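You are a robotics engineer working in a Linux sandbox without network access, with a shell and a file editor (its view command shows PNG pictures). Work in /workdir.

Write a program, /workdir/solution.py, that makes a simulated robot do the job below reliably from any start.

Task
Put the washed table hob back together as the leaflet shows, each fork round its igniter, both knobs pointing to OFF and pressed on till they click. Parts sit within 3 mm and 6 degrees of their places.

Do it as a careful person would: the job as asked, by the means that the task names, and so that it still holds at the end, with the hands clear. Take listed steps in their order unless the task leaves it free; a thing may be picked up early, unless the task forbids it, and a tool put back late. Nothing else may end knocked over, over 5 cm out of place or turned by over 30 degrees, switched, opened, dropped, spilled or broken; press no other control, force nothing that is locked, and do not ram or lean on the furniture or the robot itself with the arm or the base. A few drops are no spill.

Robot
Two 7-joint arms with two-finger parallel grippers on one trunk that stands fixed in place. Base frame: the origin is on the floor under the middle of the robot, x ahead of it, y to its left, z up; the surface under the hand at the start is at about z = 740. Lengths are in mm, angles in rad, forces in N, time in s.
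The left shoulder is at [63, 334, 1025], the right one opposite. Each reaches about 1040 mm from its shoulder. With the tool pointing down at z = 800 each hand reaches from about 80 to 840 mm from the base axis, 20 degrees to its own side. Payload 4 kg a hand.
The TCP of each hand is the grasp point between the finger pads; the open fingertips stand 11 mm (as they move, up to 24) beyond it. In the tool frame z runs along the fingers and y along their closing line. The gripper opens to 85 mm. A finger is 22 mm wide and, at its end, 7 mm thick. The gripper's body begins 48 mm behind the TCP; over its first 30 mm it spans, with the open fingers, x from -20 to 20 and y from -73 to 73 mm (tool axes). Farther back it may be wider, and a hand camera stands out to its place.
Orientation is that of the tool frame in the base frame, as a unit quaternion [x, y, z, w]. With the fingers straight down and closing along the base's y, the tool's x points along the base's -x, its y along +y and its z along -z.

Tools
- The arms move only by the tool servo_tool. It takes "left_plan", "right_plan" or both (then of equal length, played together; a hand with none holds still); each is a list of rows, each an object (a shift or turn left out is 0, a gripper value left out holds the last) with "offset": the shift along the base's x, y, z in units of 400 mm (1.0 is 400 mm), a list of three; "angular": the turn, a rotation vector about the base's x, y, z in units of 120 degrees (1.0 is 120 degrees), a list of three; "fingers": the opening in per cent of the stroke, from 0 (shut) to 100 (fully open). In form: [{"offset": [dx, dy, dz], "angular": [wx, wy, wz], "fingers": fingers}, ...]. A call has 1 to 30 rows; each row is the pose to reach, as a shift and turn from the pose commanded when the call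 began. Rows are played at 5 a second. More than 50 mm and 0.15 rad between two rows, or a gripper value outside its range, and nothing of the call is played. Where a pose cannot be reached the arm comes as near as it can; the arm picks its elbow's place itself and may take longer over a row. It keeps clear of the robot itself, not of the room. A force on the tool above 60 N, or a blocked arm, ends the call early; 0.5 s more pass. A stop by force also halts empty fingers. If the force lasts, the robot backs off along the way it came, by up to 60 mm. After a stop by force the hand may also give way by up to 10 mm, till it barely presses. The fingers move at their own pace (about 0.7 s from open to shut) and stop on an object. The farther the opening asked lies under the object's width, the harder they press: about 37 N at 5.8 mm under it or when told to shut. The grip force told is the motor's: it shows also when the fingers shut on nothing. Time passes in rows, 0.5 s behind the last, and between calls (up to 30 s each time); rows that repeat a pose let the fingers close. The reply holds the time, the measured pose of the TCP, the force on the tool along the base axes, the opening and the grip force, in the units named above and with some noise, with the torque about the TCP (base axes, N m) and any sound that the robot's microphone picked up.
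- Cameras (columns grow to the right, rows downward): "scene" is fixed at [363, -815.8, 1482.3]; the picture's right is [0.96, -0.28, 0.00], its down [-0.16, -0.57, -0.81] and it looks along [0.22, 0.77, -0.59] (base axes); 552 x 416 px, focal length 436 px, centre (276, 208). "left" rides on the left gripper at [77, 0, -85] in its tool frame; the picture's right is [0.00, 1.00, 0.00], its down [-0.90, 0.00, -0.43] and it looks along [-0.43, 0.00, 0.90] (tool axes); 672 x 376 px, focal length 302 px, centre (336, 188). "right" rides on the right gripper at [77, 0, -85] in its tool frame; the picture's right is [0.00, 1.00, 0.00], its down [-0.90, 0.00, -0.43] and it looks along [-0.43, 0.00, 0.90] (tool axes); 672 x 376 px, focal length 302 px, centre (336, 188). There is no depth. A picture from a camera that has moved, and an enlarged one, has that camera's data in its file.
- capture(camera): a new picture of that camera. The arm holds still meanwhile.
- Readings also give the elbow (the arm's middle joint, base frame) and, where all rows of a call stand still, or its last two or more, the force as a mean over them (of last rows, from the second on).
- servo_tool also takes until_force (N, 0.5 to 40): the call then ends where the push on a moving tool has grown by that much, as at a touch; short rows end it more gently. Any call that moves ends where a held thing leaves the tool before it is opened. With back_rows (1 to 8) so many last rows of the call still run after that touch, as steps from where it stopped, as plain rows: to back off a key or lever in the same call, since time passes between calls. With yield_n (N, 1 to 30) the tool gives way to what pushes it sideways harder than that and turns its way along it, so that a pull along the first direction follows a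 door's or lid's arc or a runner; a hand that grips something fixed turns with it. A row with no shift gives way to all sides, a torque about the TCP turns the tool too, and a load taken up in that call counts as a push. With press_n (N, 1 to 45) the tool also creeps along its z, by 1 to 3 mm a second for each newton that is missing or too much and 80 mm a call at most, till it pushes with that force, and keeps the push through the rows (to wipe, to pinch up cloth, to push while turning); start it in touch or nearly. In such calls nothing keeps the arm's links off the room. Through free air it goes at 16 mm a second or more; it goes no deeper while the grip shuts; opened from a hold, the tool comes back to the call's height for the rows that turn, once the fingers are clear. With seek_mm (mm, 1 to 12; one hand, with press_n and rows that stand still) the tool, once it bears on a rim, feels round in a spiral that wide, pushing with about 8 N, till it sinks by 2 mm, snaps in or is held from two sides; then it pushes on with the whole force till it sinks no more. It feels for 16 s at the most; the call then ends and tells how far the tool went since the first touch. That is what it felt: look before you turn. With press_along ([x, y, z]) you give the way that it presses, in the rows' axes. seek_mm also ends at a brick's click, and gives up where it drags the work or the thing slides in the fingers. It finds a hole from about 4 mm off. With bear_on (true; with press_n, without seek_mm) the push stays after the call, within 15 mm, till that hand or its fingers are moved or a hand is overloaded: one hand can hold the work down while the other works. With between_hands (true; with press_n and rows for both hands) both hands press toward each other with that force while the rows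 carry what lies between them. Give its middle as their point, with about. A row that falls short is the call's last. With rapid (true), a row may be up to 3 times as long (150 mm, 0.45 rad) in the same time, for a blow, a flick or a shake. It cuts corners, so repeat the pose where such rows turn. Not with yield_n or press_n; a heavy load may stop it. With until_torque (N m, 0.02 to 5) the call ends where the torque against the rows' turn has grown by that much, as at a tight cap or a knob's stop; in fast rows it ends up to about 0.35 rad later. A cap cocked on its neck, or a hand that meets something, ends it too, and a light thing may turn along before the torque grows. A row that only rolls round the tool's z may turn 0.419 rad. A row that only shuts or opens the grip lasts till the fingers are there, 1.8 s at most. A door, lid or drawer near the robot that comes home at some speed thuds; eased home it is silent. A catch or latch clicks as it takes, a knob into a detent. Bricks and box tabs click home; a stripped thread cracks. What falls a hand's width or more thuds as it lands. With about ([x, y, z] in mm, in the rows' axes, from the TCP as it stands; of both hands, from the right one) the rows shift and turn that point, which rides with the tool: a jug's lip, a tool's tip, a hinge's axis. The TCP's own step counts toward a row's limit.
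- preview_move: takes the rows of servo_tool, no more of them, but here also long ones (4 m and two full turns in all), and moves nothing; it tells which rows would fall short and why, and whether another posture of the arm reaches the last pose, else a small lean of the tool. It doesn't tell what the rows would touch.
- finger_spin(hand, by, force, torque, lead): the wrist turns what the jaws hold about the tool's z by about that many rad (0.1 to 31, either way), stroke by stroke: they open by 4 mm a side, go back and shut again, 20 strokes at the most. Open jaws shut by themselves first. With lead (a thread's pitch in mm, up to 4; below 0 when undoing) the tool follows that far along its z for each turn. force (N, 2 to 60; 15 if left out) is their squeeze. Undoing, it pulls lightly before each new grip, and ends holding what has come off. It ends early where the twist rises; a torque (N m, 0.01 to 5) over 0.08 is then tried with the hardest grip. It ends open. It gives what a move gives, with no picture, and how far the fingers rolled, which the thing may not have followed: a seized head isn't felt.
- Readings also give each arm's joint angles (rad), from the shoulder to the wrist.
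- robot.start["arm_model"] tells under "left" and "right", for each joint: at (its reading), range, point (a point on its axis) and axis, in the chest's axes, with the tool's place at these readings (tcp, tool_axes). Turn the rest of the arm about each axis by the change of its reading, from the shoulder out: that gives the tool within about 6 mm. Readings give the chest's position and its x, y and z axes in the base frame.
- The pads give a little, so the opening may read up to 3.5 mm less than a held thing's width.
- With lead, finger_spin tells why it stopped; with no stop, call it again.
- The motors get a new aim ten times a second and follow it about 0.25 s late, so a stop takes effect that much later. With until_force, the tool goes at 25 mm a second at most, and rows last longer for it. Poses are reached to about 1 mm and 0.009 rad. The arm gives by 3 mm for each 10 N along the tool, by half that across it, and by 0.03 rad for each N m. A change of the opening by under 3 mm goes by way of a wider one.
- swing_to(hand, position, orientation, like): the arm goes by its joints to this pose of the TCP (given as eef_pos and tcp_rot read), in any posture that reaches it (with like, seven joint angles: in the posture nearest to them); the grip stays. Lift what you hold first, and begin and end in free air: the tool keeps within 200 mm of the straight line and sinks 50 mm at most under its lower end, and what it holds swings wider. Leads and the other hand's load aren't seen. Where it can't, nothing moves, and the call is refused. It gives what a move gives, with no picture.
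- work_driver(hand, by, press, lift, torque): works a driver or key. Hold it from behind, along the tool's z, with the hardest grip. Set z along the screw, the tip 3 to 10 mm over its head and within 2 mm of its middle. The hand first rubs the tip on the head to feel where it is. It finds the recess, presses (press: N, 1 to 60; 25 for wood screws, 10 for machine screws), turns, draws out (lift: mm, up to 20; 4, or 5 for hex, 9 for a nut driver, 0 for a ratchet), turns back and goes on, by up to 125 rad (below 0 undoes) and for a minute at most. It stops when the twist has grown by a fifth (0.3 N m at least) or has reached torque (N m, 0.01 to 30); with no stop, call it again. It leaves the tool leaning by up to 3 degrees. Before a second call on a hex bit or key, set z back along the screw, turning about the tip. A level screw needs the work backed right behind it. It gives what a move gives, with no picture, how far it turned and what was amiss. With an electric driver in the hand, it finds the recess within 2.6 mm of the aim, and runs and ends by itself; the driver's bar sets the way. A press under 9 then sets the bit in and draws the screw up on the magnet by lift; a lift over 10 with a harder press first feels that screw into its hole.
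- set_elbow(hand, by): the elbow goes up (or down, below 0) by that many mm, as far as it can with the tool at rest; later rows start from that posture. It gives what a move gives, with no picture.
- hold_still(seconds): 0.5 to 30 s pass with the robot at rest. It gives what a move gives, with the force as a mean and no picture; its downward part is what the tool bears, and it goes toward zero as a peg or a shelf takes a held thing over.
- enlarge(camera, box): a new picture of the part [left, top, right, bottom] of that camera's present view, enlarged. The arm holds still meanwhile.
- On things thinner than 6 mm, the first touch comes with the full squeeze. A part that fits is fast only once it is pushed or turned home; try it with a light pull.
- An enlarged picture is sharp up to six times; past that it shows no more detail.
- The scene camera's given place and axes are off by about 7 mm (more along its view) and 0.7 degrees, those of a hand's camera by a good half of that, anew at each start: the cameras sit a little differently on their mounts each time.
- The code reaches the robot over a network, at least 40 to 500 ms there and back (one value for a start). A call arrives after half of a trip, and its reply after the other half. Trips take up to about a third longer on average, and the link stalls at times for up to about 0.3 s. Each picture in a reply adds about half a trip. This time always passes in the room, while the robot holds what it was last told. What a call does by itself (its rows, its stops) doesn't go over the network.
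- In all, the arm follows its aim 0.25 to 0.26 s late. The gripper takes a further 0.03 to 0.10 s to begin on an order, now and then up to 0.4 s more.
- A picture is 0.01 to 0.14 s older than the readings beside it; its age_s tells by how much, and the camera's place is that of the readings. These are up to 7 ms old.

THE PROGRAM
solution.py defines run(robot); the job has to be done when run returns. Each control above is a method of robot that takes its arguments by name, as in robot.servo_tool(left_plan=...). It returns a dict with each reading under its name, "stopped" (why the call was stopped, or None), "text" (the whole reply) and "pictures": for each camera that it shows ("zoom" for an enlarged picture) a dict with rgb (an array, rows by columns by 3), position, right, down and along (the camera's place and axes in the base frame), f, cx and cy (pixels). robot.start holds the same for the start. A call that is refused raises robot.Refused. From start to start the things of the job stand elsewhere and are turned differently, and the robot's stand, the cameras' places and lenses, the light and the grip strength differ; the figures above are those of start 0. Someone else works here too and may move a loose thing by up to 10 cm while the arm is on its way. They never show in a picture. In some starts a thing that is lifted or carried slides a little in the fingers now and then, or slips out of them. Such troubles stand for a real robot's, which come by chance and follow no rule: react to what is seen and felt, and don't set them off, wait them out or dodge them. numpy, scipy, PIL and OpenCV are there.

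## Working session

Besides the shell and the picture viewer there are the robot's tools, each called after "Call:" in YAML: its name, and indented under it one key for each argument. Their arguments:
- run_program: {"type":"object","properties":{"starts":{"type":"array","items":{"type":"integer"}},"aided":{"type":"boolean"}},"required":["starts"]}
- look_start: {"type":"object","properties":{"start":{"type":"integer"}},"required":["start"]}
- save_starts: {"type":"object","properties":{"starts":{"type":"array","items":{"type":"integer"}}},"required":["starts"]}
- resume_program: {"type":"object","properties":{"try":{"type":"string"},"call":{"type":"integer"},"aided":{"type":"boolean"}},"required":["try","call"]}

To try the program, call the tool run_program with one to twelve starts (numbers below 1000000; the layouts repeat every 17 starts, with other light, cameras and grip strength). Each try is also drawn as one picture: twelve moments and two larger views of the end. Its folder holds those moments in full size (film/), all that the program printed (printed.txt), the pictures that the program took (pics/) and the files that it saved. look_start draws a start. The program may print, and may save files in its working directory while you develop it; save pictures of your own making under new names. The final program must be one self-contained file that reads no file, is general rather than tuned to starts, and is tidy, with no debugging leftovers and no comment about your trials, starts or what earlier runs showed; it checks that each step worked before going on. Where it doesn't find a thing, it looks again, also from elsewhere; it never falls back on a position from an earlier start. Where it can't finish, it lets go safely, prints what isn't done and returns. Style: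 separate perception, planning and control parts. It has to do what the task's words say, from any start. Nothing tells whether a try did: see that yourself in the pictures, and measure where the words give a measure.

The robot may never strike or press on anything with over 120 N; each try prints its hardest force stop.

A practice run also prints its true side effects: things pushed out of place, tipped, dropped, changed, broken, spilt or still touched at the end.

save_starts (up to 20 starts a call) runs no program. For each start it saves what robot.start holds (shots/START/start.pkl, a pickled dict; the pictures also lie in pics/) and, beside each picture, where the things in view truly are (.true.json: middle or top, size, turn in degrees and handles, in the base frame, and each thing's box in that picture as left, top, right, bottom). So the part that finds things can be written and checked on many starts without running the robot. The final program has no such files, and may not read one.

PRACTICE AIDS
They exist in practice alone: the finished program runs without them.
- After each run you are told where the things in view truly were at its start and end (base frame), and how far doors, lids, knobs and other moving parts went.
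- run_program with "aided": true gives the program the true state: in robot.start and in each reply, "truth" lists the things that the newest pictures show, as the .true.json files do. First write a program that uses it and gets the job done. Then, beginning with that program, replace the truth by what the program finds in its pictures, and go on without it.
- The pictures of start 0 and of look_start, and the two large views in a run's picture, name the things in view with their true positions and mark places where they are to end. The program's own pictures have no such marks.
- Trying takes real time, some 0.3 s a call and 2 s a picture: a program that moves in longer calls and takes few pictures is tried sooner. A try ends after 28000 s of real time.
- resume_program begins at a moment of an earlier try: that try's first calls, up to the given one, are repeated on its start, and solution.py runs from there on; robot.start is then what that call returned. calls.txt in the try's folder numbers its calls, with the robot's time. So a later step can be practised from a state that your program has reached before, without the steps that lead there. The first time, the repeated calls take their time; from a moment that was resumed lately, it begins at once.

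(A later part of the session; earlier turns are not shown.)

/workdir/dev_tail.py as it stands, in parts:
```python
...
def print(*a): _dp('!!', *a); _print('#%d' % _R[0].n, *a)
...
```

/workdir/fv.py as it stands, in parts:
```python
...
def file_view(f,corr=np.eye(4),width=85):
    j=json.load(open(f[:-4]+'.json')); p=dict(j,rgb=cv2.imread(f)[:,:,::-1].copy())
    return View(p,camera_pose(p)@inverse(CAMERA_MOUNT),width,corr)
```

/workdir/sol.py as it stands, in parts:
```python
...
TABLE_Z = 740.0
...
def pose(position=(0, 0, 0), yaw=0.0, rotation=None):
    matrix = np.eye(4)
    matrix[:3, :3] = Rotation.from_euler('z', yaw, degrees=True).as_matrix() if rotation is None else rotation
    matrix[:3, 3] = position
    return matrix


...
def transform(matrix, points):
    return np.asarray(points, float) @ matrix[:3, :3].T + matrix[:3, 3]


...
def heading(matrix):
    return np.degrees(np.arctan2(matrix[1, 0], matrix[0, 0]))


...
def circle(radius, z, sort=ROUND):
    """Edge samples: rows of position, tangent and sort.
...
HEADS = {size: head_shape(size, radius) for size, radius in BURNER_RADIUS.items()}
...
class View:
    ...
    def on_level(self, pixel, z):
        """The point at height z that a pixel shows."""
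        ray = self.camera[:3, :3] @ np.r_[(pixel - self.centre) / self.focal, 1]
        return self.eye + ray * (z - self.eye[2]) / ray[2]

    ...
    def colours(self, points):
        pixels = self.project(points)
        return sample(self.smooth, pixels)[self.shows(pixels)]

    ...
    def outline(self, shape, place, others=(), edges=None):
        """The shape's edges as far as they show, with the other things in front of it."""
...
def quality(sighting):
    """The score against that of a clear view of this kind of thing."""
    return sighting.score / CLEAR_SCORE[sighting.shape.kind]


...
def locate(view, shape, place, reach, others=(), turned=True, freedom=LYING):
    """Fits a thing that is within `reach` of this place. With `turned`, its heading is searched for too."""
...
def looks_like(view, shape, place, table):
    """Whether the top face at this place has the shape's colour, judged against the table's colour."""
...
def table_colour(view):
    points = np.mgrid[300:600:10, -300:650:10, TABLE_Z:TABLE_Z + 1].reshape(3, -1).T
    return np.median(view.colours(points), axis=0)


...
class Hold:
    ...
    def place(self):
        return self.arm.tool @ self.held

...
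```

```bash
cd /workdir && cat src/c_perception.py
```

```text
# ======================================================================================
# Perception: edge models fitted to the pictures of the hand cameras
# ======================================================================================

CAMERA_MOUNT = pose((76.85, 0, -85), rotation=Rotation.from_euler('xz', [-25.5, 90], degrees=True).as_matrix())

# The share of a thing's outline that a clear picture confirms.
CLEAR_SCORE = {'pan': 0.7, 'head': 0.7, 'ring': 0.5, 'cover': 0.76, 'support': 0.75, 'knob': 0.7, 'fixture': 0.75}

# How far a fit may plausibly shift along, and turn about, each axis.
LYING = (30, 30, 0, 0, 0, 20)
LOOSE = (5, 5, 5, 5, 5, 10)
ADRIFT = (10, 10, 15, 10, 10, 0)
PROPPED = (5, 5, 1, 1, 1, 10)
# The same about the finger pads for a part that is held: in a firm grip, and when it slips.
GIVE_AND_SLIP = {'body': ((1, 0.4, 1, 0.7, 1.5, 1), (4, 0.3, 5, 0.7, 10, 7)),
                 'rim': ((1.5, 0.7, 1.5, 2, 1.5, 1), (2, 0.7, 2, 6, 7, 1.5))}


def camera_pose(picture):
    left, _, right = np.linalg.svd(np.array([picture['right'], picture['down'], picture['along']]).T)
    return pose(picture['position'], rotation=left @ right)


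def edge_fields(rgb):
    """Two complex images: twice the direction across the edges (of size 1 on a clear one), and the rise in light."""
    image = np.log(cv2.GaussianBlur(rgb, (0, 0), 1.0) + 25)
    dx, dy = (cv2.Sobel(image, cv2.CV_32F, *order, scale=1 / 8) for order in ((1, 0), (0, 1)))
    xx, yy, xy = (dx * dx).sum(2), (dy * dy).sum(2), (dx * dy).sum(2)
    return (xx - yy + 2j * xy) / (xx + yy + 0.07 ** 2), dx.sum(2) + 1j * dy.sum(2)


def sample(image, pixels):
    """The image's values at pixel positions, given as an array of two or three axes."""
    grid = np.float32(pixels - 0.5).reshape(-1, pixels.shape[-2], 2)
    values = cv2.remap(image, grid, None, cv2.INTER_LINEAR, borderMode=cv2.BORDER_REPLICATE)
    return values.reshape(pixels.shape[:-1] + image.shape[2:])


def hidden_by(shape, place, points, eye):
    """Which of the points the shape hides from the eye."""
    hidden = np.zeros(len(points), bool)
    for kind, frame, size in shape.solids:
        local = inverse(place @ frame)
        start = transform(local, points)
        ray = transform(local, eye) - start
        ray = ray / np.linalg.norm(ray, axis=1, keepdims=True) + 1e-9
        bounds = np.reshape(size[2:] if kind == 'tube' else size, (-1, 2)) + (0.15, -0.15)
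        axes = slice(3 - len(bounds), 3)
        cuts = (bounds.T[:, None] - start[:, axes]) / ray[:, axes]
        enter, leave = np.maximum(cuts.min(0).max(1), 0), cuts.max(0).min(1)
        hit = enter < leave
        if kind == 'tube':
            nearest = np.clip(-(start * ray)[:, :2].sum(1) / (ray[:, :2] ** 2).sum(1), enter, leave)
            radii = [np.hypot(*(start + along[:, None] * ray)[:, :2].T) for along in (nearest, enter, leave)]
            hit &= (radii[0] < size[1] - 0.15) & (np.maximum(radii[1], radii[2]) > size[0] + 0.15)
        hidden |= hit
    return hidden


@dataclass
class Outline:
    points: np.ndarray
    pixels: np.ndarray
    normals: np.ndarray
    stripe: np.ndarray
    cover: float            # the share of the unhidden edges that is in view


class View:
    """A picture of a hand camera. `correction` is the camera's true pose in its stated frame."""

    def __init__(self, picture, tool, width, correction):
        self.stated, self.tool, self.width = tool @ CAMERA_MOUNT, tool, width
        self.focal, self.centre = picture['f'], np.array([picture['cx'], picture['cy']])
        self.rgb = np.float32(picture['rgb'])
        self.smooth = cv2.GaussianBlur(self.rgb, (0, 0), 0.7)
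        self.field, self.rise = edge_fields(self.rgb)
        self.correct(correction)

    def correct(self, correction):
        self.camera = self.stated @ correction
        self.eye, self.from_base = self.camera[:3, 3], inverse(self.camera)
        self.open = np.zeros(self.rgb.shape[:2], np.uint8)
        self.open[2:-2, 2:-2] = 1
        for outline in self.finger_outlines():
            cv2.fillConvexPoly(self.open, cv2.convexHull(np.int32(self.project(transform(self.tool, outline)))), 0)

    def finger_outlines(self):
        tip, half = fingertip_reach(self.width), self.width / 2
        sections = [(tip, 11.5, half - 1, half + 8), (tip - 30, 12, half - 1, half + 15),
                    (tip - 48, 15, half - 5, half + 30), (-55, 21, half / 3, 66 + half / 6)]
        for side, pair in itertools.product((-1, 1), zip(sections, sections[1:])):
            yield [(x, side * y, z) for z, wide, *span in pair for x in (-wide, wide) for y in span]

    def project(self, points):
        local = transform(self.from_base, points)
        return self.centre + self.focal * local[..., :2] / np.maximum(local[..., 2:], 1.0)

    def on_level(self, pixel, z):
        """The point at height z that a pixel shows."""
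        ray = self.camera[:3, :3] @ np.r_[(pixel - self.centre) / self.focal, 1]
        return self.eye + ray * (z - self.eye[2]) / ray[2]

    def index(self, pixels):
        return tuple(np.int32(np.clip(pixels[..., 1 - axis], 0, size - 1)) for axis, size in enumerate(self.open.shape))

    def shows(self, pixels):
        """Which pixels lie in the picture and beside the fingers."""
        return self.open[self.index(pixels)] > 0

    def colours(self, points):
        pixels = self.project(points)
        return sample(self.smooth, pixels)[self.shows(pixels)]

    def trace(self, points, tangents, sorts, cover=1.0):
        pixels = self.project(points)
        along = self.project(points + 0.1 * tangents) - pixels
        normals = along[:, ::-1] * (1, -1) / (np.linalg.norm(along, axis=1, keepdims=True) + 1e-9)
        return Outline(points, pixels, normals, sorts == STRIPE, cover)

    def outline(self, shape, place, others=(), edges=None):
        """The shape's edges as far as they show, with the other things in front of it."""
        edges = shape.edges if edges is None else edges
        points, sorts = transform(place, edges[:, :3]), edges[:, 6]
        sight = transform(inverse(place), self.eye) - edges[:, :3]
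        near = (sight[:, 0] * edges[:, 4] - sight[:, 1] * edges[:, 3]) / np.linalg.norm(sight, axis=1) > 0.15
        facing = ~hidden_by(shape, place, points, self.eye) & (sorts != np.where(near, FAR_HALF, NEAR_HALF))
        keep = facing & self.shows(self.project(points))
        for other in others:
            if apart(place, other.place) < shape.radius + other.shape.radius + 80:
                keep &= ~hidden_by(other.shape, other.place, points, self.eye)
        cover = keep.sum() / max(facing.sum(), 1)
        return self.trace(points[keep], edges[keep, 3:6] @ place[:3, :3].T, sorts[keep], cover)

    def agreement(self, outline, shifts=0.0):
        """How well the picture's edges run along the outline's, from -1 to 1 for each of its points."""
        index = self.index(outline.pixels + shifts)
        across = outline.normals[:, 0] - 1j * outline.normals[:, 1]
        merit = (self.field[index] * across ** 2).real * self.open[index]
        if outline.stripe.any():
            merit[outline.stripe & ((self.rise[index] * across).real < 0)] = -0.3
        return merit

    def nearest_edges(self, outline, reach):
        """For each point, the distance along its normal to the best edge nearby, and that edge's weight."""
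        steps = np.arange(-reach - 1, reach + 1.01, 0.5)
        profile = sample(self.smooth, outline.pixels[:, None] + steps[:, None] * outline.normals[:, None])
        change = profile[:, 2:] - profile[:, :-2]
        slope = np.linalg.norm(change, axis=2) * ~(outline.stripe[:, None] & (change.sum(2) < 0))
        before, middle, after = slope[:, :-2], slope[:, 1:-1], slope[:, 2:]
        merit = np.sqrt(middle) * ((middle >= before) & (middle > after)) * np.exp(-(steps[2:-2] / reach) ** 2)
        best = np.arange(len(profile)), merit.argmax(1)
        bend = np.minimum(before[best] - 2 * middle[best] + after[best], -1e-6)
        distance = steps[2:-2][best[1]] + 0.5 * np.clip((before[best] - after[best]) / (2 * bend), -1, 1)
        return distance, np.maximum(self.agreement(outline, distance[:, None] * outline.normals), 0) * (merit[best] > 0)


@dataclass(eq=False)
class Sighting:
    shape: Shape
    place: np.ndarray
    score: float            # the share of the outline in view that the picture confirms
    cover: float            # the share of the outline that is in view


def quality(sighting):
    """The score against that of a clear view of this kind of thing."""
    return sighting.score / CLEAR_SCORE[sighting.shape.kind]


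def edge_slopes(view, outline, pivot):
    """By how many pixels each point of an outline moves along its normal for each of the six motions."""
    motions = [np.broadcast_to(axis, outline.points.shape) for axis in pivot[:3, :3].T]
    motions += [np.cross(np.radians(axis), outline.points - pivot[:3, 3]) for axis in pivot[:3, :3].T]
    moves = view.project(outline.points + 0.01 * np.array(motions)) - outline.pixels
    return 100 * (moves * outline.normals).sum(2).T


def refine(views, shape, place, freedom=LYING, others=(), pivot=None, reaches=(3, 2.5, 2, 1.5, 1.5)):
    """Pulls the shape's edges onto those in the pictures. It moves about the pivot, or else about its origin."""
    moved = np.zeros(6)
    for reach in (*reaches, None):
        outlines = {view: view.outline(shape, place, others) for view in views}
        cover = np.mean([outline.cover for outline in outlines.values()])
        if min(len(outline.points) for outline in outlines.values()) < 12:
            return Sighting(shape, place, 0.0, cover)
        distance, weight = np.hstack([view.nearest_edges(outlines[view], reach or 1.5) for view in views])
        if reach is None:
            return Sighting(shape, place, np.mean(weight * np.exp(-distance ** 2 / 2)), cover)
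        frame = pose(place[:3, 3]) if pivot is None else pivot
        slopes = np.vstack([edge_slopes(view, outlines[view], frame) for view in views]) * freedom
        step = np.zeros(6)
        for spread in (reach, reach / 2, reach / 3):
            weighted = slopes.T * weight / (1 + ((distance - slopes @ step) / spread) ** 2) ** 2
            step = np.linalg.solve(weighted @ slopes + np.eye(6), weighted @ distance - moved)
        moved += step
        place = moved_about(frame, step * freedom) @ place


def slide(view, shape, place, reach, others=(), edges=None):
    """Shifts the shape across the view, by up to `reach` mm, to where its edges agree best."""
    edges = shape.edges if edges is None else edges
    outline = view.outline(shape, place, others, edges[::1 + len(edges) // 250])
    if len(outline.points) < 12:
        return 0.0, place
    middle = outline.points.mean(0)
    pixel_size = transform(view.from_base, middle)[2] / view.focal
    span = int(reach / pixel_size) + 1
    shifts = np.mgrid[-span:span + 1, -span:span + 1].reshape(2, -1).T
    merit = view.agreement(outline, shifts[:, None]).mean(1)
    shift = view.on_level(view.project(middle) + shifts[merit.argmax()], middle[2]) - middle
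    return merit.max(), pose(shift) @ place


def headings(view, shape, place):
    """The three turns of the shape about its axis at which its straight edges agree best."""
    edges = shape.edges[shape.edges[:, 6] < ROUND]
    turns = [place @ pose(yaw=yaw) for yaw in wrap(np.arange(0, shape.period, 4.0), shape.period)]
    points = np.vstack([transform(turn, edges[:, :3]) for turn in turns])
    tangents = np.vstack([edges[:, 3:6] @ turn[:3, :3].T for turn in turns])
    outline = view.trace(points, tangents, np.tile(edges[:, 6], len(turns)))
    merits = view.agreement(outline).reshape(len(turns), -1).sum(1)
    peaks = merits >= ndimage.maximum_filter1d(merits, 1 + len(turns) // 20, mode='wrap')
    return [turns[index] for index in np.argsort(-merits) if peaks[index]][:3]


def locate(view, shape, place, reach, others=(), turned=True, freedom=LYING):
    """Fits a thing that is within `reach` of this place. With `turned`, its heading is searched for too."""
    starts = [place]
    if turned and shape.period:
        place = slide(view, shape, place, reach, others, shape.edges[shape.edges[:, 6] >= ROUND])[1]
        starts, reach = [place, *headings(view, shape, place)], 4
    fits = [refine([view], shape, slide(view, shape, start, reach, others)[1], freedom, others) for start in starts]
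    return max(fits, key=lambda fit: fit.score)


class FlatView:
    """A view's edges laid out on a plane, as far as it shows the area between two corners."""
    STEP = 1.5

    def __init__(self, view, plane, area=WORK_AREA):
        self.view, self.plane = view, plane
        coarse = np.mgrid[area[0][0]:area[1][0]:15, area[0][1]:area[1][1]:15].reshape(2, -1).T
        coarse = np.vstack([coarse[self.shows(coarse)], np.clip(view.eye[:2], *area)])
        self.corner = coarse.min(0) - 15
        size = np.int32((np.ptp(coarse, axis=0) + 30) / self.STEP)
        cells = self.corner + self.STEP * np.indices(size).transpose(1, 2, 0)
        self.shown = cv2.erode(np.float32(self.shows(cells)), np.ones((3, 3)))
        self.field = edge_fields(sample(view.rgb, view.project(self.points(cells))))[0] * self.shown

    def points(self, cells):
        return transform(self.plane, np.insert(cells, 2, 0, axis=-1))

    def shows(self, cells):
        eye = transform(inverse(self.plane), self.view.eye)
        steep = np.linalg.norm(cells - eye[:2], axis=-1) < 1.5 * eye[2]
        return steep & self.view.shows(self.view.project(self.points(cells)))

    def circles(self, radii, count):
        """The middles of the clearest sets of circles with these radii, and how clear each set is."""
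        span = int(max(radii) / self.STEP) + 2
        rows, columns = np.mgrid[-span:span + 1, -span:span + 1]
        band = sum(np.exp(-(np.hypot(rows, columns) - radius / self.STEP) ** 2) for radius in radii)
        kernel = band * np.exp(2j * np.arctan2(rows, columns))

        def spread(image, weights):
            return cv2.filter2D(np.float32(image), -1, np.float32(weights), borderType=cv2.BORDER_CONSTANT)

        merit = spread(self.field.real, kernel.real) + spread(self.field.imag, kernel.imag)
        merit /= np.maximum(spread(self.shown, band), 0.6 * band.sum())
        peaks = np.argwhere((merit > 0.18) & (merit == cv2.dilate(merit, np.ones((15, 15)))))
        peaks = peaks[np.argsort(-merit[tuple(peaks.T)])[:count]]
        return self.points(self.corner + self.STEP * peaks), merit[tuple(peaks.T)]


def looks_like(view, shape, place, table):
    """Whether the top face at this place has the shape's colour, judged against the table's colour."""
    radius, z = shape.face
    colours = view.colours(transform(place, circle(radius, z)[:, :3]))
    if len(colours) < 5:
        return False
    red, green, blue = np.log((np.median(colours, axis=0) + 8) / (table + 8))
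    light, grey = (red + green + blue) / 3, red - blue < -0.15
    if shape.kind == 'cover':       # its top is plain, unlike the other dark things
        face = np.vstack([circle(share * radius, z)[:, :3] for share in (0.33, 0.58, 0.83, 1.08)])
        pixels = view.project(transform(place, face))
        if (np.abs(view.field[view.index(pixels)]) * view.shows(pixels)).mean() > 0.2:
            return False
    if shape.kind == 'ring':        # brass, or its glare
        return green - blue > 0.12 or (light > 0.3 and green - blue > -0.17)
    if shape.kind in ('pan', 'head'):
        return grey and light > -0.8
    return light < -0.7 or (grey and light < 0.4)


def table_colour(view):
    points = np.mgrid[300:600:10, -300:650:10, TABLE_Z:TABLE_Z + 1].reshape(3, -1).T
    return np.median(view.colours(points), axis=0)


def likelier_side(view, table, shape, place, reach, others, freedom):
    """Fits a part either way up. It counts as overturned only where that fits clearly better."""
    def merit(fit):
        return quality(fit) - 0.07 * fit.shape.overturned + 0.2 * looks_like(view, fit.shape, fit.place, table)

    return max((locate(view, side, place, reach, others, freedom=freedom) for side in shape.sides), key=merit)


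def find_parts(view, table, shapes, others):
    """The parts that stand on the table. Where several kinds fit one spot, the best fit counts."""
    flat, sightings = FlatView(view, pose((0, 0, TABLE_Z + 10))), []
    for shape in shapes:
        radii, height = shape.marks
        for spot in flat.circles(radii, 10)[0]:
            place = pose(view.on_level(view.project(spot), TABLE_Z + height) - (0, 0, height))
            if looks_like(view, shape, place, table):
                fit = locate(view, shape, place, 5, others)
                if quality(fit) > 0.65 and fit.cover > 0.55 and looks_like(view, shape, fit.place, table):
                    sightings.append(fit)
    sightings.sort(key=lambda fit: -quality(fit))
    return [fit for rank, fit in enumerate(sightings)
            if all(apart(fit.place, better.place) > 25 for better in sightings[:rank])]


def fallen_places(view, shape, near):
    """Poses round a point, at any height and with some tilt, whose circles show in the view."""
    radii, height = shape.marks
    slopes = (52,) if shape is KNOB.reverse else (11, 22)       # a knob tips over onto its bar and its skirt
    tilts = [np.zeros(3)] + [slope * direction(yaw) for slope in slopes for yaw in np.arange(0, 360, 660 / slope)]
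    for turn in Rotation.from_rotvec(tilts, degrees=True).as_matrix():
        flat = FlatView(view, pose(np.r_[near[:2], TABLE_Z + 60], rotation=turn), np.array([(-170, -170), (170, 170)]))
        for scale in np.geomspace(0.72, 1.35, int(6 + shape.radius / 4)):
            for spot in flat.circles(np.multiply(radii, scale), 6)[0]:
                place = pose(view.eye + (spot - view.eye) / scale, rotation=turn) @ pose((0, 0, -height))
                if -8 < place[2, 3] - TABLE_Z < 115:
                    yield place


def at_leaflet(place, hob):
    """Whether a place lies behind the hob, where the leaflet shows pictures of the parts."""
    return abs(transform(inverse(hob), place[:3, 3])[1]) < 250 and place[0, 3] > hob[0, 3] + 170


def mistaken(view, shape, place, others):
    """Whether the line of sight to a place leads to the leaflet, or to another part of the same kind."""
    pixel, hob = view.project(place[:3, 3]), next(other.place for other in others if other.shape is HOB)
    spots = [other.place[:3, 3] for other in others if other.shape.kind == shape.kind]
    return at_leaflet(place, hob) or any(np.linalg.norm(view.on_level(pixel, spot[2]) - spot) < 20 for spot in spots)


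def find_fallen(views, shape, near, others):
    """The best fit of a part that may lie askew on other things, or None. `views` maps views to table colours."""
    round_part, fits = replace(shape, edges=[shape.edges[shape.edges[:, 6] >= ROUND]]), []
    for view, table in views.items():
        places = [place for place in fallen_places(view, shape, near)
                  if looks_like(view, shape, place, table) and not mistaken(view, shape, place, others)]
        reaches = {each: 2 if each is view else 6 for each in views}
        places.sort(key=lambda place: -sum(slide(each, round_part, place, reaches[each])[0] for each in views))
        tried = []
        for place in places:
            if len(tried) < 24 and sum(apart(place, other) < 20 for other in tried) < 6:
                tried.append(place)
                place = refine(views, round_part, place, ADRIFT, others, reaches=(8, 6, 4, 3, 2, 1.5)).place
                for start in headings(view, shape, place) if shape.period else [place]:
                    fit = refine(views, shape, start, LOOSE, others)
                    if fit.cover > 0.5 and looks_like(view, shape, fit.place, table):
                        fits.append(fit)
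    fits = [fit for fit in fits if not all(mistaken(view, shape, fit.place, others) for view in views)]
    best = max(fits, key=quality, default=None)
    return best if best and quality(best) > 0.65 else None


def hob_things(place):
    """The hob's body, its burners and its spindles."""
    return ([Thing(HOB, place, True)] + [Thing(BURNERS[size], place @ at, True) for size, at in BURNER_AT.items()]
            + [Thing(SPINDLE, place @ at, True) for at in SPINDLE_AT.values()])


def find_hob(view):
    """The hob's pose, from two dark discs at the right distance and the outline round them; or None."""
    spacing = apart(*BURNER_AT.values())
    burner_edges = [BURNERS[size].edges + np.r_[at[:3, 3], 0, 0, 0, 0] for size, at in BURNER_AT.items()]
    whole = replace(HOB, edges=[HOB.edges, *burner_edges])
    discs, fits = FlatView(view, pose((0, 0, TABLE_Z + HOB_TOP + 3))).circles((41,), 6)[0][:, :2], []
    for large, small in itertools.permutations(discs, 2):
        if abs(np.linalg.norm(large - small) - spacing) < 14:
            yaw = np.degrees(np.arctan2(*(large - small)[::-1])) - 90
            place = pose(np.r_[(large + small) / 2, TABLE_Z], yaw)
            body = refine([view], HOB, place, reaches=(8, 6, 4, 3, 2))
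            if apart(body.place, place) < 10:
                fits.append((body.score, refine([view], whole, place)))
    score, best = max(fits, key=lambda fit: fit[0], default=(0, None))
    return best.place if score > 0.3 and best.cover > 0.5 else None


def shows_burners(view, hob):
    """Whether both bare burners are clearly seen where a hob at this pose has them."""
    burners = hob_things(hob)[1:3]
    return all(quality(locate(view, burner.shape, burner.place, 4, turned=False)) > 0.65 for burner in burners)


def likeliest_shift(views, things, shifts):
    """Of several motions of a group of things, the one that agrees with the views. The first has a head start."""
    def support(shift):
        moved = [Thing(thing.shape, shift @ thing.place) for thing in things]
        fits = [locate(view, thing.shape, thing.place, 2, set(moved) - {thing}, turned=False)
                for view in views for thing in moved]
        return sum(fit.score * fit.cover for fit in fits) * (1.1 if shift is shifts[0] else 1)

    return max(shifts, key=support)


def calibrate(views, things):
    """Finds how the camera really sits on its mount, or None, from views of things at rest; and their true places.

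    The things begin with those of `hob_things`.
    """
    step = np.zeros(6)
    for reach in (14, 5, 3):
        marks = []
        for view, (number, thing) in itertools.product(views, enumerate(things)):
            usable = thing.shape is not HOB and (thing.shape is not SPINDLE or reach < 10)
            if usable and view.outline(thing.shape, thing.place, things[:1]).cover > 0.65:
                fit = locate(view, thing.shape, thing.place, reach, things[:1], turned=False)
                if quality(fit) > 0.65 and fit.cover > 0.6:
                    point = view.outline(thing.shape, fit.place).points.mean(0)
                    marks.append((inverse(view.stated), number, point - fit.place[:3, 3], view.project(point), view))
        if len(marks) < 12:
            return None

        def misfit(unknowns):
            undo, shifts = inverse(nudged(np.eye(4), unknowns[:6])), unknowns[6:].reshape(-1, 2)
            errors = []
            for to_camera, number, offset, pixel, view in marks:
                local = transform(undo @ to_camera, things[number].place[:3, 3] + offset + np.r_[shifts[number], 0])
                errors.append(view.centre + view.focal * local[:2] / local[2] - pixel)
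            return np.r_[np.ravel(errors), unknowns[:6] / (20, 20, 40, 2, 2, 2), unknowns[6:] / 50]

        result = least_squares(misfit, np.r_[step, np.zeros(2 * len(things))], loss='soft_l1', f_scale=0.3)
        step = result.x[:6]
        for thing, shift in zip(things, result.x[6:].reshape(-1, 2)):
            thing.place = pose(np.r_[shift, 0]) @ thing.place
        large, small = things[1].place[:3, 3], things[2].place[:3, 3]
        hob = pose(np.r_[(large + small)[:2] / 2, TABLE_Z], np.degrees(np.arctan2(*(large - small)[1::-1])) - 90)
        for thing, fresh in zip(things, hob_things(hob)):
            thing.place = fresh.place
        for view in views:
            view.correct(nudged(np.eye(4), step))
    return nudged(np.eye(4), step) if np.median(np.abs(result.fun[:2 * len(marks)])) < 0.5 else None


def best_spot(sightings):
    """Groups sightings of one shape by place, and gives the place with the most support; or None."""
    def support(group):
        return sum((quality(fit) - 0.55) * fit.cover for fit in group)

    groups = []
    for fit in sorted(sightings, key=lambda fit: -quality(fit) * fit.cover):
        group = next((group for group in groups if apart(group[0].place, fit.place) < 25), None)
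        if group is None:
            groups.append([fit])
        else:
            group.append(fit)
    best = max(groups, key=support, default=[])
    return best[0].place if support(best) > 0.2 else None


def lies_flat(place):
    return place[2, 3] < TABLE_Z + 4 and tilt(place) < 4


def settled(place):
    """The pose, laid flat on the table if it is nearly so."""
    return pose(np.r_[place[:2, 3], TABLE_Z], heading(place)) if lies_flat(place) else place


def fit_held(view, shape, expected):
    """The pose of the part in the fingers, where it may have slid, turned or swung by a good deal."""
    pads = view.tool @ pose((0, 0, 18))
    give, slip = np.array(GIVE_AND_SLIP['rim' if shape is PAN else 'body'])
    firm = refine([view], shape, expected, give, pivot=pads)
    outline = view.outline(shape, expected, edges=shape.edges[::1 + len(shape.edges) // 200])
    if len(outline.points) < 12:
        return firm
    steps = slip * np.random.default_rng(0).normal(size=(8000, 6)) * np.linspace(0.2, 1.2, 8000)[:, None]
    turns = Rotation.from_rotvec(steps[:, 3:], degrees=True).as_matrix()
    points = transform(inverse(pads), outline.points) @ turns.transpose(0, 2, 1) + steps[:, None, :3]
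    merits = view.agreement(outline, view.project(transform(pads, points)) - outline.pixels).mean(1)
    fits = [refine([view], shape, moved_about(pads, step) @ expected, 2 * give, pivot=pads)
            for step in steps[np.argsort(-merits)[:12]]]
    better = [fit for fit in fits if fit.cover > 0.8 * firm.cover and fit.score > firm.score + 0.08]
    return max(better, key=quality, default=firm)
```

```bash
cd /workdir && cat src/e_control.py; cat fv.py; cat dev_tail.py
```

```text
# ======================================================================================
# Control: an arm with its gripper and camera, and the handling of one part
# ======================================================================================

class Trouble(Exception):
    """A step did not go as it should."""


class Arm:
    def __init__(self, robot, side, both):
        self.robot, self.side = robot, side
        self.both = both                # the two arms by their sides
        self.clicked = False            # whether a click was heard since this was last reset
        self.parked = False
        self.read(robot.start)
        self.aim = self.tool            # the commanded pose, from which the rows of a call count
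        self.offsets = []               # of the camera's stated place against the hand's
        self.correction = np.eye(4)     # how the camera really sits on its mount
        self.views = [self.view(robot.start['pictures'][side])]     # kept till the camera is calibrated
        self.table = table_colour(self.views[0])

    def listen(self, reply):
        self.clicked |= any(sound in str(reply.get('heard')) for sound in ('snap', 'click'))
        return reply

    def read(self, reply):
        turn = Rotation.from_quat(reply[self.side + '_tcp_rot'])
        self.tool = pose(reply[self.side + '_eef_pos'], rotation=turn.as_matrix())
        self.width = reply[self.side + '_grip_width']
        self.twist = np.degrees(reply[self.side + '_joint angles'][6]) * (-1 if self.side == 'left' else 1)

    def view(self, picture):
        tool = camera_pose(picture) @ inverse(CAMERA_MOUNT)
        self.offsets.append((tool - self.tool)[:3, 3])
        return View(picture, pose(-np.median(self.offsets, axis=0)) @ tool, self.width, self.correction)

    def look(self):
        return self.view(self.listen(self.robot.capture(camera=self.side))['pictures'][self.side])

    def call(self, tools, width=None, **options):
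        """Plays these tool poses, one to a row. Gives the reason if the call was stopped."""
        motions = [motion(self.aim, tool) for tool in tools]
        rows = [{'offset': (step[:3] / 400).tolist(), 'angular': (step[3:] / 120).tolist()} for step in motions]
        if width is not None:
            rows[0]['fingers'] = float(np.clip(width / 0.85, 0, 100))
        self.parked = False
        try:
            reply = self.listen(self.robot.servo_tool(**{self.side + '_plan': rows}, **options))
        except self.robot.Refused as refusal:
            raise Trouble(f'a move was refused ({refusal})')
        self.read(reply)
        stopped = reply['stopped']
        for arm in self.both.values() if stopped else ():   # a stop makes both arms keep the poses that they are in
            arm.read(reply)
            arm.aim = arm.tool
        allowed = (3, 1) if 'out of reach' in reply['text'] else (10, 4)
        if not stopped and np.any(gap(self.tool, tools[-1]) > allowed):
            stopped = 'the arm does not reach its pose'
        self.aim = self.tool if stopped or 'press_n' in options else tools[-1]
        return stopped

    def play(self, tools, width=None):
        """Plays any number of poses through free air, and comes to rest at the last."""
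        tools = [*tools, tools[-1]]
        while tools:
            rows = list(itertools.takewhile(lambda tool: gap(self.aim, tool)[1] < 165, tools[:30]))
            stopped = self.call(rows, width)
            if stopped:
                raise Trouble(stopped)
            tools = tools[len(rows):]

    def unwind(self):
        """Swings to the rest pose in the posture for which the moves are planned. That also sets the aim anew."""
        rest = rest_pose(self.side)
        for _ in range(3):
            with contextlib.suppress(self.robot.Refused):
                self.read(self.robot.swing_to(hand=self.side, position=rest[:3, 3].tolist(),
                                              orientation=Rotation.from_matrix(rest[:3, :3]).as_quat().tolist(),
                                              like=np.radians(REST_JOINTS).tolist()))
                self.aim = self.tool
                return

    def move(self, *goals, step=30.0, width=None):
        """Goes straight through these poses."""
        legs = zip((self.aim, *goals), goals)
        self.play([tool for start, goal in legs for tool in straight(start, goal, step)], width)

    def drop_to(self, goal):
        """Goes level till it is over a pose, and then down to it, or to a touch."""
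        self.move(pose((0, 0, max(self.aim[2, 3] - goal[2, 3], 0))) @ goal)
        self.feel(goal, 8, 5)

    def rise(self, height, step=25.0):
        self.move(pose((0, 0, height)) @ self.aim, step=step)

    def travel(self, goal, things, load=None, width=None):
        """Goes to a pose over all things. `load` are points on a held part, in the tool frame."""
        if tilt(self.tool) < 115:       # with the hand held sideways, a low path would bring the elbow onto the table
            self.move(rest_pose(self.side))
        points = np.vstack([hand_points(self.width), hand_points(width or self.width) if load is None else load])
        step = 46 if load is None else 36
        self.play(air_path(self.side, self.aim, self.twist, goal, points, things, TABLE_Z + 72, step), width)

    def feel(self, goal, force, step):
        """Goes slowly toward a pose and stops at a touch."""
        step = max(step, gap(self.aim, goal)[0] / 28)
        stopped = self.call(straight(self.aim, goal, step) + [goal], until_force=force)
        if stopped and 'force' not in stopped:
            raise Trouble(stopped)

    def seek(self, force):
        """Feels round for the hole that the held part has just missed, and pushes it in."""
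        self.call([self.aim] * 3, press_n=force, seek_mm=4, press_along=[0, 0, -1])


class Hold:
    """An arm's hold on one part, from gripping it to letting it go. `things` are all the others."""

    def __init__(self, arm, shape, grip, things):
        self.arm, self.shape, self.grip, self.things = arm, shape, grip, things
        self.held = inverse(grip.holding)       # the part's pose in the tool frame
        self.lifted = False

    @property
    def place(self):
        return self.arm.tool @ self.held

    @property
    def load(self):
        """Points on the part's underside, in the tool frame."""
        return transform(self.held, underside_points(self.shape))

    def check_grip(self):
        if self.arm.width < 1 or abs(self.arm.width - self.grip.width) > 3.5:
            raise Trouble(f'the fingers are {self.arm.width:.1f} mm apart instead of {self.grip.width:.1f}')

    def take(self, place):
        """Grips the part at this place and lifts it a little."""
        arm, grip = self.arm, self.grip
        arm.drop_to(place @ drawn_back(self.shape, grip.taking, grip.width))
        arm.feel(place @ grip.taking, 3.5, 3)
        if (arm.tool - place @ grip.taking)[2, 3] > 3.5:
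            raise Trouble('the fingers met something on the way down')
        arm.call([arm.aim] * 2, 0)
        self.check_grip()
        self.lifted = True
        arm.move(pose((0, 0, 25)) @ place @ grip.holding, step=10)
        self.check_grip()

    def carry(self, end):
        """Carries the part to where the camera sees both it and the place where it is to end."""
        goal = end @ inverse(self.held)
        hover = pose((0 if self.shape in (PAN, SUPPORT) else -28) * direction(heading(goal))) @ goal
        points = np.vstack([self.load, hand_points(self.arm.width)])
        lift = lift_needed(np.array([goal, hover]), points, self.things, 12)
        self.arm.travel(pose((0, 0, max(*lift, 26))) @ hover, self.things, self.load)
        self.check_grip()

    def watch(self):
        """Takes a picture, and notes from it how the part lies in the fingers."""
        view = self.arm.look()
        fit = fit_held(view, self.shape, view.tool @ self.held)
        if quality(fit) < 0.55:
            raise Trouble('it cannot be made out in the fingers')
        self.held = inverse(view.tool) @ fit.place
        return view

    def lower(self, end, push, slack=1.5):
        """Lowers the part onto a place till it bears there. Gives how far short of it that was."""
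        arm, goal = self.arm, end @ inverse(self.held)
        if not np.isfinite(posture_cost(arm.side, goal[None], 15)[0]):
            raise Trouble('it has slid too far in the fingers')
        if arm.tool[2, 3] < goal[2, 3] + 15:
            arm.rise(max(goal[2, 3] + 16 - arm.aim[2, 3], 5))
        arm.drop_to(pose((0, 0, 16)) @ goal)
        arm.feel(pose((0, 0, -slack - 0.3 * push)) @ goal, push, 2)
        self.check_grip()
        short, pressing = (arm.tool - goal)[2, 3], (arm.tool - arm.aim)[2, 3]
        if pressing > 0.7:
            arm.call([pose((0, 0, pressing)) @ arm.aim])
        return short

    def centre(self, seat):
        """Shifts the part, which bears on its seat, to the middle of its play."""
        for _ in range(2):
            if apart(self.place, seat) > 0.8:
                self.arm.call([pose(np.r_[(seat - self.place)[:2, 3], 0.3]) @ self.arm.aim])

    def let_go(self):
        """Opens, and draws the fingers away from the part."""
        arm, stance = self.arm, self.grip.holding
        arm.call([arm.aim] * 2, max(arm.width, self.grip.width - 1) + LEAVING_ROOM[self.shape.kind])
        clear = arm.aim @ inverse(stance) @ drawn_back(self.shape, stance, self.grip.width)
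        arm.move(clear, pose((0, 0, 32)) @ clear, step=20)

    def turn_over(self):
        """Passes the part to the other arm, which takes it from beneath. From then on this is that arm's hold."""
        giver, reverse = self.arm, self.shape.reverse
        taker = next(arm for arm in giver.both.values() if arm is not giver)
        giver.travel(rest_pose(giver.side), self.things, self.load)
        giver.move(offering_pose(giver.side, self.grip))
        self.watch()
        half_turn = nudged(np.eye(4), np.r_[0, 0, reverse.height, 180, 0, 0])
        grip, goal = taking_over(reverse, self.place @ half_turn, giver.tool)
        empty = taker
        try:
            taker.move(goal @ pose((0, 0, -90)), goal @ pose((0, 0, -35)), width=grip.width + TAKING_ROOM[reverse.kind])
            taker.feel(goal, 4, 3)
            taker.call([taker.aim] * 2, 0)
            if abs(taker.width - grip.width) > 3.5:
                raise Trouble('the other hand did not get hold of it')
            self.arm, self.shape, self.grip, self.held, empty = taker, reverse, grip, inverse(grip.holding), giver
        finally:
            empty.call([empty.aim] * 2, 85)
            empty.move(empty.aim @ pose((0, 0, -60)), rest_pose(empty.side))

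    def set_down(self):
        """Sets the part down on a free spot of the table."""
        opening = self.grip.width + LEAVING_ROOM[self.shape.kind]
        for stance in (inverse(self.held), self.grip.holding):
            spot = spot_for(self.arm.side, self.shape, stance, opening, self.things, self.place)
            if spot is not None:
                self.held = inverse(stance)
                with contextlib.suppress(Trouble):
                    self.arm.rise(25)
                if self.arm.width < 1:
                    raise Trouble('it has slipped out')
                self.carry(spot)
                self.lower(spot, 4, slack=8)
                self.held = inverse(self.arm.tool) @ spot
                return
        raise Trouble('there is no free spot for it')

    def put_aside(self):
        """Gets rid of the part after a trouble: onto a free spot of the table, or else onto what is beneath it."""
        try:
            if self.lifted and self.arm.width >= 1:
                self.set_down()
        except Trouble as trouble:
            print(f'{self.shape.name}: {trouble}')
            if self.arm.width >= 1:
                self.arm.feel(pose((0, 0, TABLE_Z - 5 - self.place[2, 3])) @ self.arm.aim, 4, 3)
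from lg import *
import json
def file_view(f,corr=np.eye(4),width=85):
    j=json.load(open(f[:-4]+'.json')); p=dict(j,rgb=cv2.imread(f)[:,:,::-1].copy())
    return View(p,camera_pose(p)@inverse(CAMERA_MOUNT),width,corr)


# ---------------- development only
import pickle as _pk, time as _tm, traceback as _tb
_LOG = []
_TXT = []
_print = print
def _dp(*a): _TXT.append(' '.join(str(x) for x in a))
def print(*a): _dp('!!', *a); _print('#%d' % _R[0].n, *a)
class _Rec:
    def __init__(s, r): s._r = r; s.start = r.start; s.Refused = r.Refused; s.n = 0; s.t = 0; s.last = dict(r.start)
    def __getattr__(s, name):
        f = getattr(s._r, name)
        def g(**kw):
            r = f(**kw); s.n += 1; s.t = r.get('clock', s.t); s.last.update(r)
            rec = {k: v for k, v in r.items() if k not in ('pictures', 'text')}
            if 'pictures' in r and r['pictures']:
                rec['pictures'] = {c: dict(p, rgb=cv2.imencode('.png', p['rgb'])[1]) for c, p in r['pictures'].items()}
            _LOG.append(('call', s.n, name, kw, rec))
            opts = {k: v for k, v in kw.items() if not k.endswith('_plan')}
            if (r.get('heard') or (r['stopped'] and 'until_force' not in opts) or 'press_n' in opts):
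                _dp('     call', s.n, opts, 'stopped:', str(r['stopped'])[:160], 'heard:', r.get('heard'))
            return r
        return g
def _pp(p):
    return 'None' if p is None else '(%.1f %.1f %.1f h%.1f t%.1f)' % (*p[:3, 3], heading(p), tilt(p))
_R = [None]; _depth = [0]; _show = [False]; _ctx = ['']
def _wrapf(name):
    f = globals()[name]
    def g(view, shape, place, *a, **k):
        _depth[0] += 1
        try: r = f(view, shape, place, *a, **k)
        finally: _depth[0] -= 1
        if _depth[0] == 0 and _show[0]:
            if name == 'refine': view = view[0]
            view.n = getattr(view, 'n', _R[0].n)
            d = (r.place - place)[:3, 3]; ax = view.tool[:3, :3] if name == 'fit_held' else np.eye(3)
            rv = Rotation.from_matrix(r.place[:3, :3] @ place[:3, :3].T).as_rotvec(degrees=True)
            _dp('   #%d %-10s %-8s %-17s q%.2f c%.2f d[%.1f %.1f %.1f] r[%.1f %.1f %.1f] %s' % (_R[0].n, _ctx[0], name, shape.name, quality(r), r.cover, *(d @ ax), *(rv @ ax), _pp(r.place)))
            oth = k.get('others', a[1] if name != 'fit_held' and len(a) > 1 else ())
            _LOG.append(('fit', view.n, name, shape.name, place, r.place, r.score, view.tool, view.width, inverse(view.stated) @ view.camera, [(o.shape.name, o.place) for o in oth], _ctx[0], r.cover))
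        return r
    globals()[name] = g
for _n in ('locate', 'fit_held', 'refine'): _wrapf(_n)
def _quiet(obj, name):
    f = getattr(obj, name)
    def g(*a, **k):
        old = _show[0]; _show[0] = False
        try: return f(*a, **k)
        finally: _show[0] = old
    setattr(obj, name, g)
_quiet(Workplace, 'survey'); _quiet(Workplace, 'search')
def _after(obj, name, fn=None):
    f = getattr(obj, name)
    def g(*a, **k):
        old = _ctx[0]; _ctx[0] = name
        try: r = f(*a, **k)
        finally: _ctx[0] = old
        if fn: fn(r, *a, **k)
        return r
    setattr(obj, name, g)
def _tr(r, job, part, seat):
    t, last = r; a = polar(t.side, t.grasp); b = polar(t.side, t.end @ t.grip.holding)
    _dp('%.0fs %s %s last=%s cost %.1f lean %.0f from az%.0f d%.0f tw%.0f to az%.0f d%.0f tw%.0f' % (_R[0].t, part.shape.name, t.side, last, t.cost, a[4], a[0], a[1], a[3], b[0], b[1], b[3]))
def _F(arm): return _R[0].last[arm.side + '_force']
_after(Assembly, 'approach', _tr)
for _n in ('confirm', 'sight_base'): _after(Assembly, _n)
_after(Hold, 'watch')
_after(Hold, 'take', lambda r, h, p: _dp('   #%d took w%.1f F%s' % (_R[0].n, h.arm.width, _F(h.arm))))
_after(Hold, 'lower', lambda r, h, end, *a, **k: _dp('   #%d lower short %.1f off %s F%s' % (_R[0].n, r, (h.place - end)[:2, 3].round(1), _F(h.arm))))
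_after(Assembly, 'inspect', lambda r, job, arm, part, step, size: (_dp if r else print)('   => inspect', part.shape.name, r))
_after(Assembly, 'review', lambda r, job: _dp('%.0fs review done' % _R[0].t))
_after(Workplace, 'search', lambda r, job, part, *a: print('   search', part.shape.name, _pp(part.place)))
_after(Workplace, 'calibrate', lambda r, job, arm: _dp('%.0fs calib' % _R[0].t, arm.side, arm.correction[:3, 3].round(1), Rotation.from_matrix(arm.correction[:3, :3]).as_rotvec(degrees=True).round(2), _pp(job.hob[0].place)))
_look = Arm.look
def _look2(arm):
    v = _look(arm); v.n = _R[0].n; _LOG.append(('view', v.n, arm.side, v.tool, v.width, arm.correction, arm.table)); return v
Arm.look = _look2
_ff = find_fallen
def find_fallen(views, shape, near, others):
    r = _ff(views, shape, near, others)
    _LOG.append(('fallen', [v.n for v in views], shape.name, near, [(o.shape.name, o.place) for o in others], r and (r.place, quality(r))))
    _dp('      fallen', [v.n for v in views], r and 'q%.2f c%.2f %s' % (quality(r), r.cover, _pp(r.place))); return r
_mis = misfits
def misfits(shape, place, seat, step, *a):
    r = _mis(shape, place, seat, step, *a); _dp('      misfit', _ctx[0], r.round(2)); _LOG.append(('mis', _R[0].n, shape.name, _ctx[0], r, place, seat)); return r
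_run = run
def run(robot):
    _LOG.clear(); _TXT.clear(); _R[0] = _Rec(robot); _show[0] = True; t0 = _tm.time()
    _LOG.append(('start', {k: v for k, v in robot.start.items() if k != 'pictures'}, {c: dict(p, rgb=cv2.imencode('.png', p['rgb'])[1]) for c, p in robot.start['pictures'].items()}))
    try: _run(_R[0])
    except Exception: print(_tb.format_exc())
    finally:
        _pk.dump(_LOG, open('log.pkl', 'wb')); print('robot %.0fs real %.0fs' % (_R[0].t, _tm.time() - t0))
        open('dev.txt', 'w').write('\n'.join(_TXT) + '\n')
```

```bash
cd /workdir && cat lg.py; ls *.py | tr '\n' ' '; ls runs/*/log.pkl | wc -l; nproc; cat drop_tail.py
```

```text
import pickle,glob,cv2,numpy as np
from sol import *
PART_SHAPES=[PAN,*HEADS.values(),*RINGS.values(),*COVERS.values(),SUPPORT,KNOB]
def load(run):
    return pickle.load(open(sorted(glob.glob('runs/%s*/log.pkl'%run),key=len)[0],'rb'))
def calls(L): return [e for e in L if e[0]=='call']
def pic(L,n):
    e=[e for e in L if e[0]=='call' and e[1]==n][0]; c,p=next(iter(e[4]['pictures'].items()))
    return dict(p,rgb=cv2.imdecode(p['rgb'],-1))
def fits(L,n=None): return [e for e in L if e[0]=='fit' and (n is None or e[1]==n)]
def view(L,n,old=False):
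    f=fits(L,n)[0]; return View(pic(L,n),f[7],f[8],f[9])
def toolof(r,side): return pose(r[side+'_eef_pos'],rotation=Rotation.from_quat(r[side+'_tcp_rot']).as_matrix())
def views(L,lo,hi):
    return {e[1]:(View(pic(L,e[1]),e[3],e[4],e[5]),e[6]) for e in L if e[0]=='view' and lo<=e[1]<=hi}
def truth(L,n,key=''):
    return [t for e in calls(L) if e[1]==n for t in e[4].get('truth') or [] if key in t['name']]
base.py cal.py dev_tail.py dims.py drop_tail.py ds.py e1.py ed.py er.py er2.py ev.py fe.py fh.py final_v3.py final_v4.py final_v5.py flip_tail.py fv.py geo.py geo2.py geo3.py geo4.py head.py kin.py lg.py mont.py mt.py mt2.py prof.py sf.py sl.py sol.py sol_before_tidy.py sol_v3.py solution.py st.py sv.py t1.py t10.py t11.py t12.py t13.py t14.py t15.py t16.py t17.py t18.py t19.py t2.py t20.py t21.py t22.py t23.py t24.py t25.py t26.py t27.py t28.py t29.py t3.py t30.py t31.py t32.py t33.py t34.py t35.py t36.py t37.py t38.py t39.py t4.py t40.py t41.py t42.py t43.py t44.py t45.py t46.py t47.py t48.py t49.py t5.py t50.py t51.py t6.py t7.py t8.py t9.py tj.py tk.py tp.py tr.py tune.py tv.py undef.py unused.py x1.py x2.py x3.py x_lost_tail.py x_resurvey_tail.py x_tail.py x_test_tail.py x_view_tail.py zv.py 58
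2

_rng = np.random.default_rng(); _carry = Hold.carry; _dropped = []
def _carry2(hold, end):
    if end[2, 3] > TABLE_Z + 20 and _dropped.count(hold.shape.name) < (2 if hold.shape in (PAN, SUPPORT, KNOB) else 1) and _rng.random() < 0.5:
        arm = hold.arm
        def play(tools, width=None):
            del arm.play
            _dropped.append(hold.shape.name)
            k = int(len(tools) * _rng.uniform(0.45, 0.98)); tools = tools[:k + 2]
            if len(tools) > 25: arm.call(tools[:-10]); k -= len(tools) - 10; tools = tools[-10:]
            rows = [{'offset': (s[:3] / 400).tolist(), 'angular': (s[3:] / 120).tolist()} for s in (motion(arm.aim, t) for t in tools)]
            rows[k]['fingers'] = min((arm.width + 7) / 0.85, 100)
            r = arm.robot.servo_tool(**{arm.side + '_plan': rows}); arm.read(r); arm.aim = arm.tool if r['stopped'] else tools[-1]
            arm.call([arm.aim] * 2, 0)
            raise Trouble('INJECTED drop at %s' % _pp(hold.place))
        arm.play = play
    _carry(hold, end)
Hold.carry = _carry2
```

```bash
cd /workdir && cat > t103.py <<'E'
from fv import *
P='runs/040_start103/pics/'
H=HEADS['small']
tiles=[]
for n,px in (('115_left',(328,178)),('150_left',(329,185)),('185_left',(330,177)),('231_left',(330,177))):
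    v=file_view(P+n+'.png',width=58)
    p=np.array([672-px[0],376-px[1]],float)
    pl=pose(v.on_level(p,TABLE_Z+19)-(0,0,19))
    row=[]
    for s in H.sides:
        f=locate(v,s,pl,12)
        print(n,s.name,'q%.2f c%.2f'%(quality(f),f.cover),f.place[:3,3].round(1),round(heading(f.place),1))
        im=np.uint8(v.rgb[:,:,::-1]).copy()
        im=np.uint8(np.clip(im*2.0,0,255))
        c=np.int32(p); x0,y0=c[0]-60,c[1]-85
        im=cv2.resize(im[y0:y0+140,x0:x0+120],None,fx=3.2,fy=3.2,interpolation=cv2.INTER_CUBIC)
        if s is H: row.append(im.copy())
        for q in v.outline(s,f.place).pixels: cv2.circle(im,tuple(np.int32((q-(x0,y0))*3.2)),1,(0,255,0),-1)
        row.append(im)
    tiles.append(np.vstack([cv2.rotate(r,cv2.ROTATE_180) for r in row]))
cv2.imwrite('m.png',np.hstack(tiles))
E
python3 t103.py
```

```text
115_left small burner head q0.84 c1.00 [ 472.6 -137.7  740. ] -64.7
115_left overturned small burner head q0.74 c1.00 [ 472.7 -137.6  740. ] -64.9
150_left small burner head q0.90 c1.00 [498.3 -81.9 740. ] -44.6
150_left overturned small burner head q0.71 c1.00 [497.8 -81.4 740. ] -44.7
185_left small burner head q0.88 c1.00 [497.3 -81.4 740. ] -45.1
185_left overturned small burner head q0.77 c1.00 [497.2 -81.3 740. ] -45.0
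231_left small burner head q0.99 c1.00 [538.8  55.9 740. ] 1.1
231_left overturned small burner head q0.81 c1.00 [538.6  56.  740. ] 0.7
```

```bash
cd /workdir && cat >> t103.py <<'E'
table=table_colour(file_view(P+'000_left.png'))
print('table',table)
for n,px in (('115_left',(328,178)),('150_left',(329,185)),('185_left',(330,177)),('231_left',(330,177))):
    v=file_view(P+n+'.png',width=58)
    p=np.array([672-px[0],376-px[1]],float)
    pl=pose(v.on_level(p,TABLE_Z+19)-(0,0,19))
    for s in H.sides:
        f=locate(v,s,pl,12)
        r,z=s.face
        col=np.median(v.colours(transform(f.place,circle(r,z)[:,:3])),axis=0)
        l=np.log((col+8)/(table+8))
        print(n,s.name,looks_like(v,s,f.place,table),'light %.2f r-b %.2f'%(l.mean(),l[0]-l[2]))
E
python3 t103.py | tail -9
```

```text
table [126.54752   92.65028   56.979694]
115_left small burner head False light -0.82 r-b -0.28
115_left overturned small burner head False light -0.81 r-b -0.30
150_left small burner head True light -0.14 r-b -0.43
150_left overturned small burner head True light -0.15 r-b -0.44
185_left small burner head True light -0.06 r-b -0.45
185_left overturned small burner head True light -0.06 r-b -0.45
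231_left small burner head True light 0.33 r-b -0.46
231_left overturned small burner head True light 0.30 r-b -0.47
```

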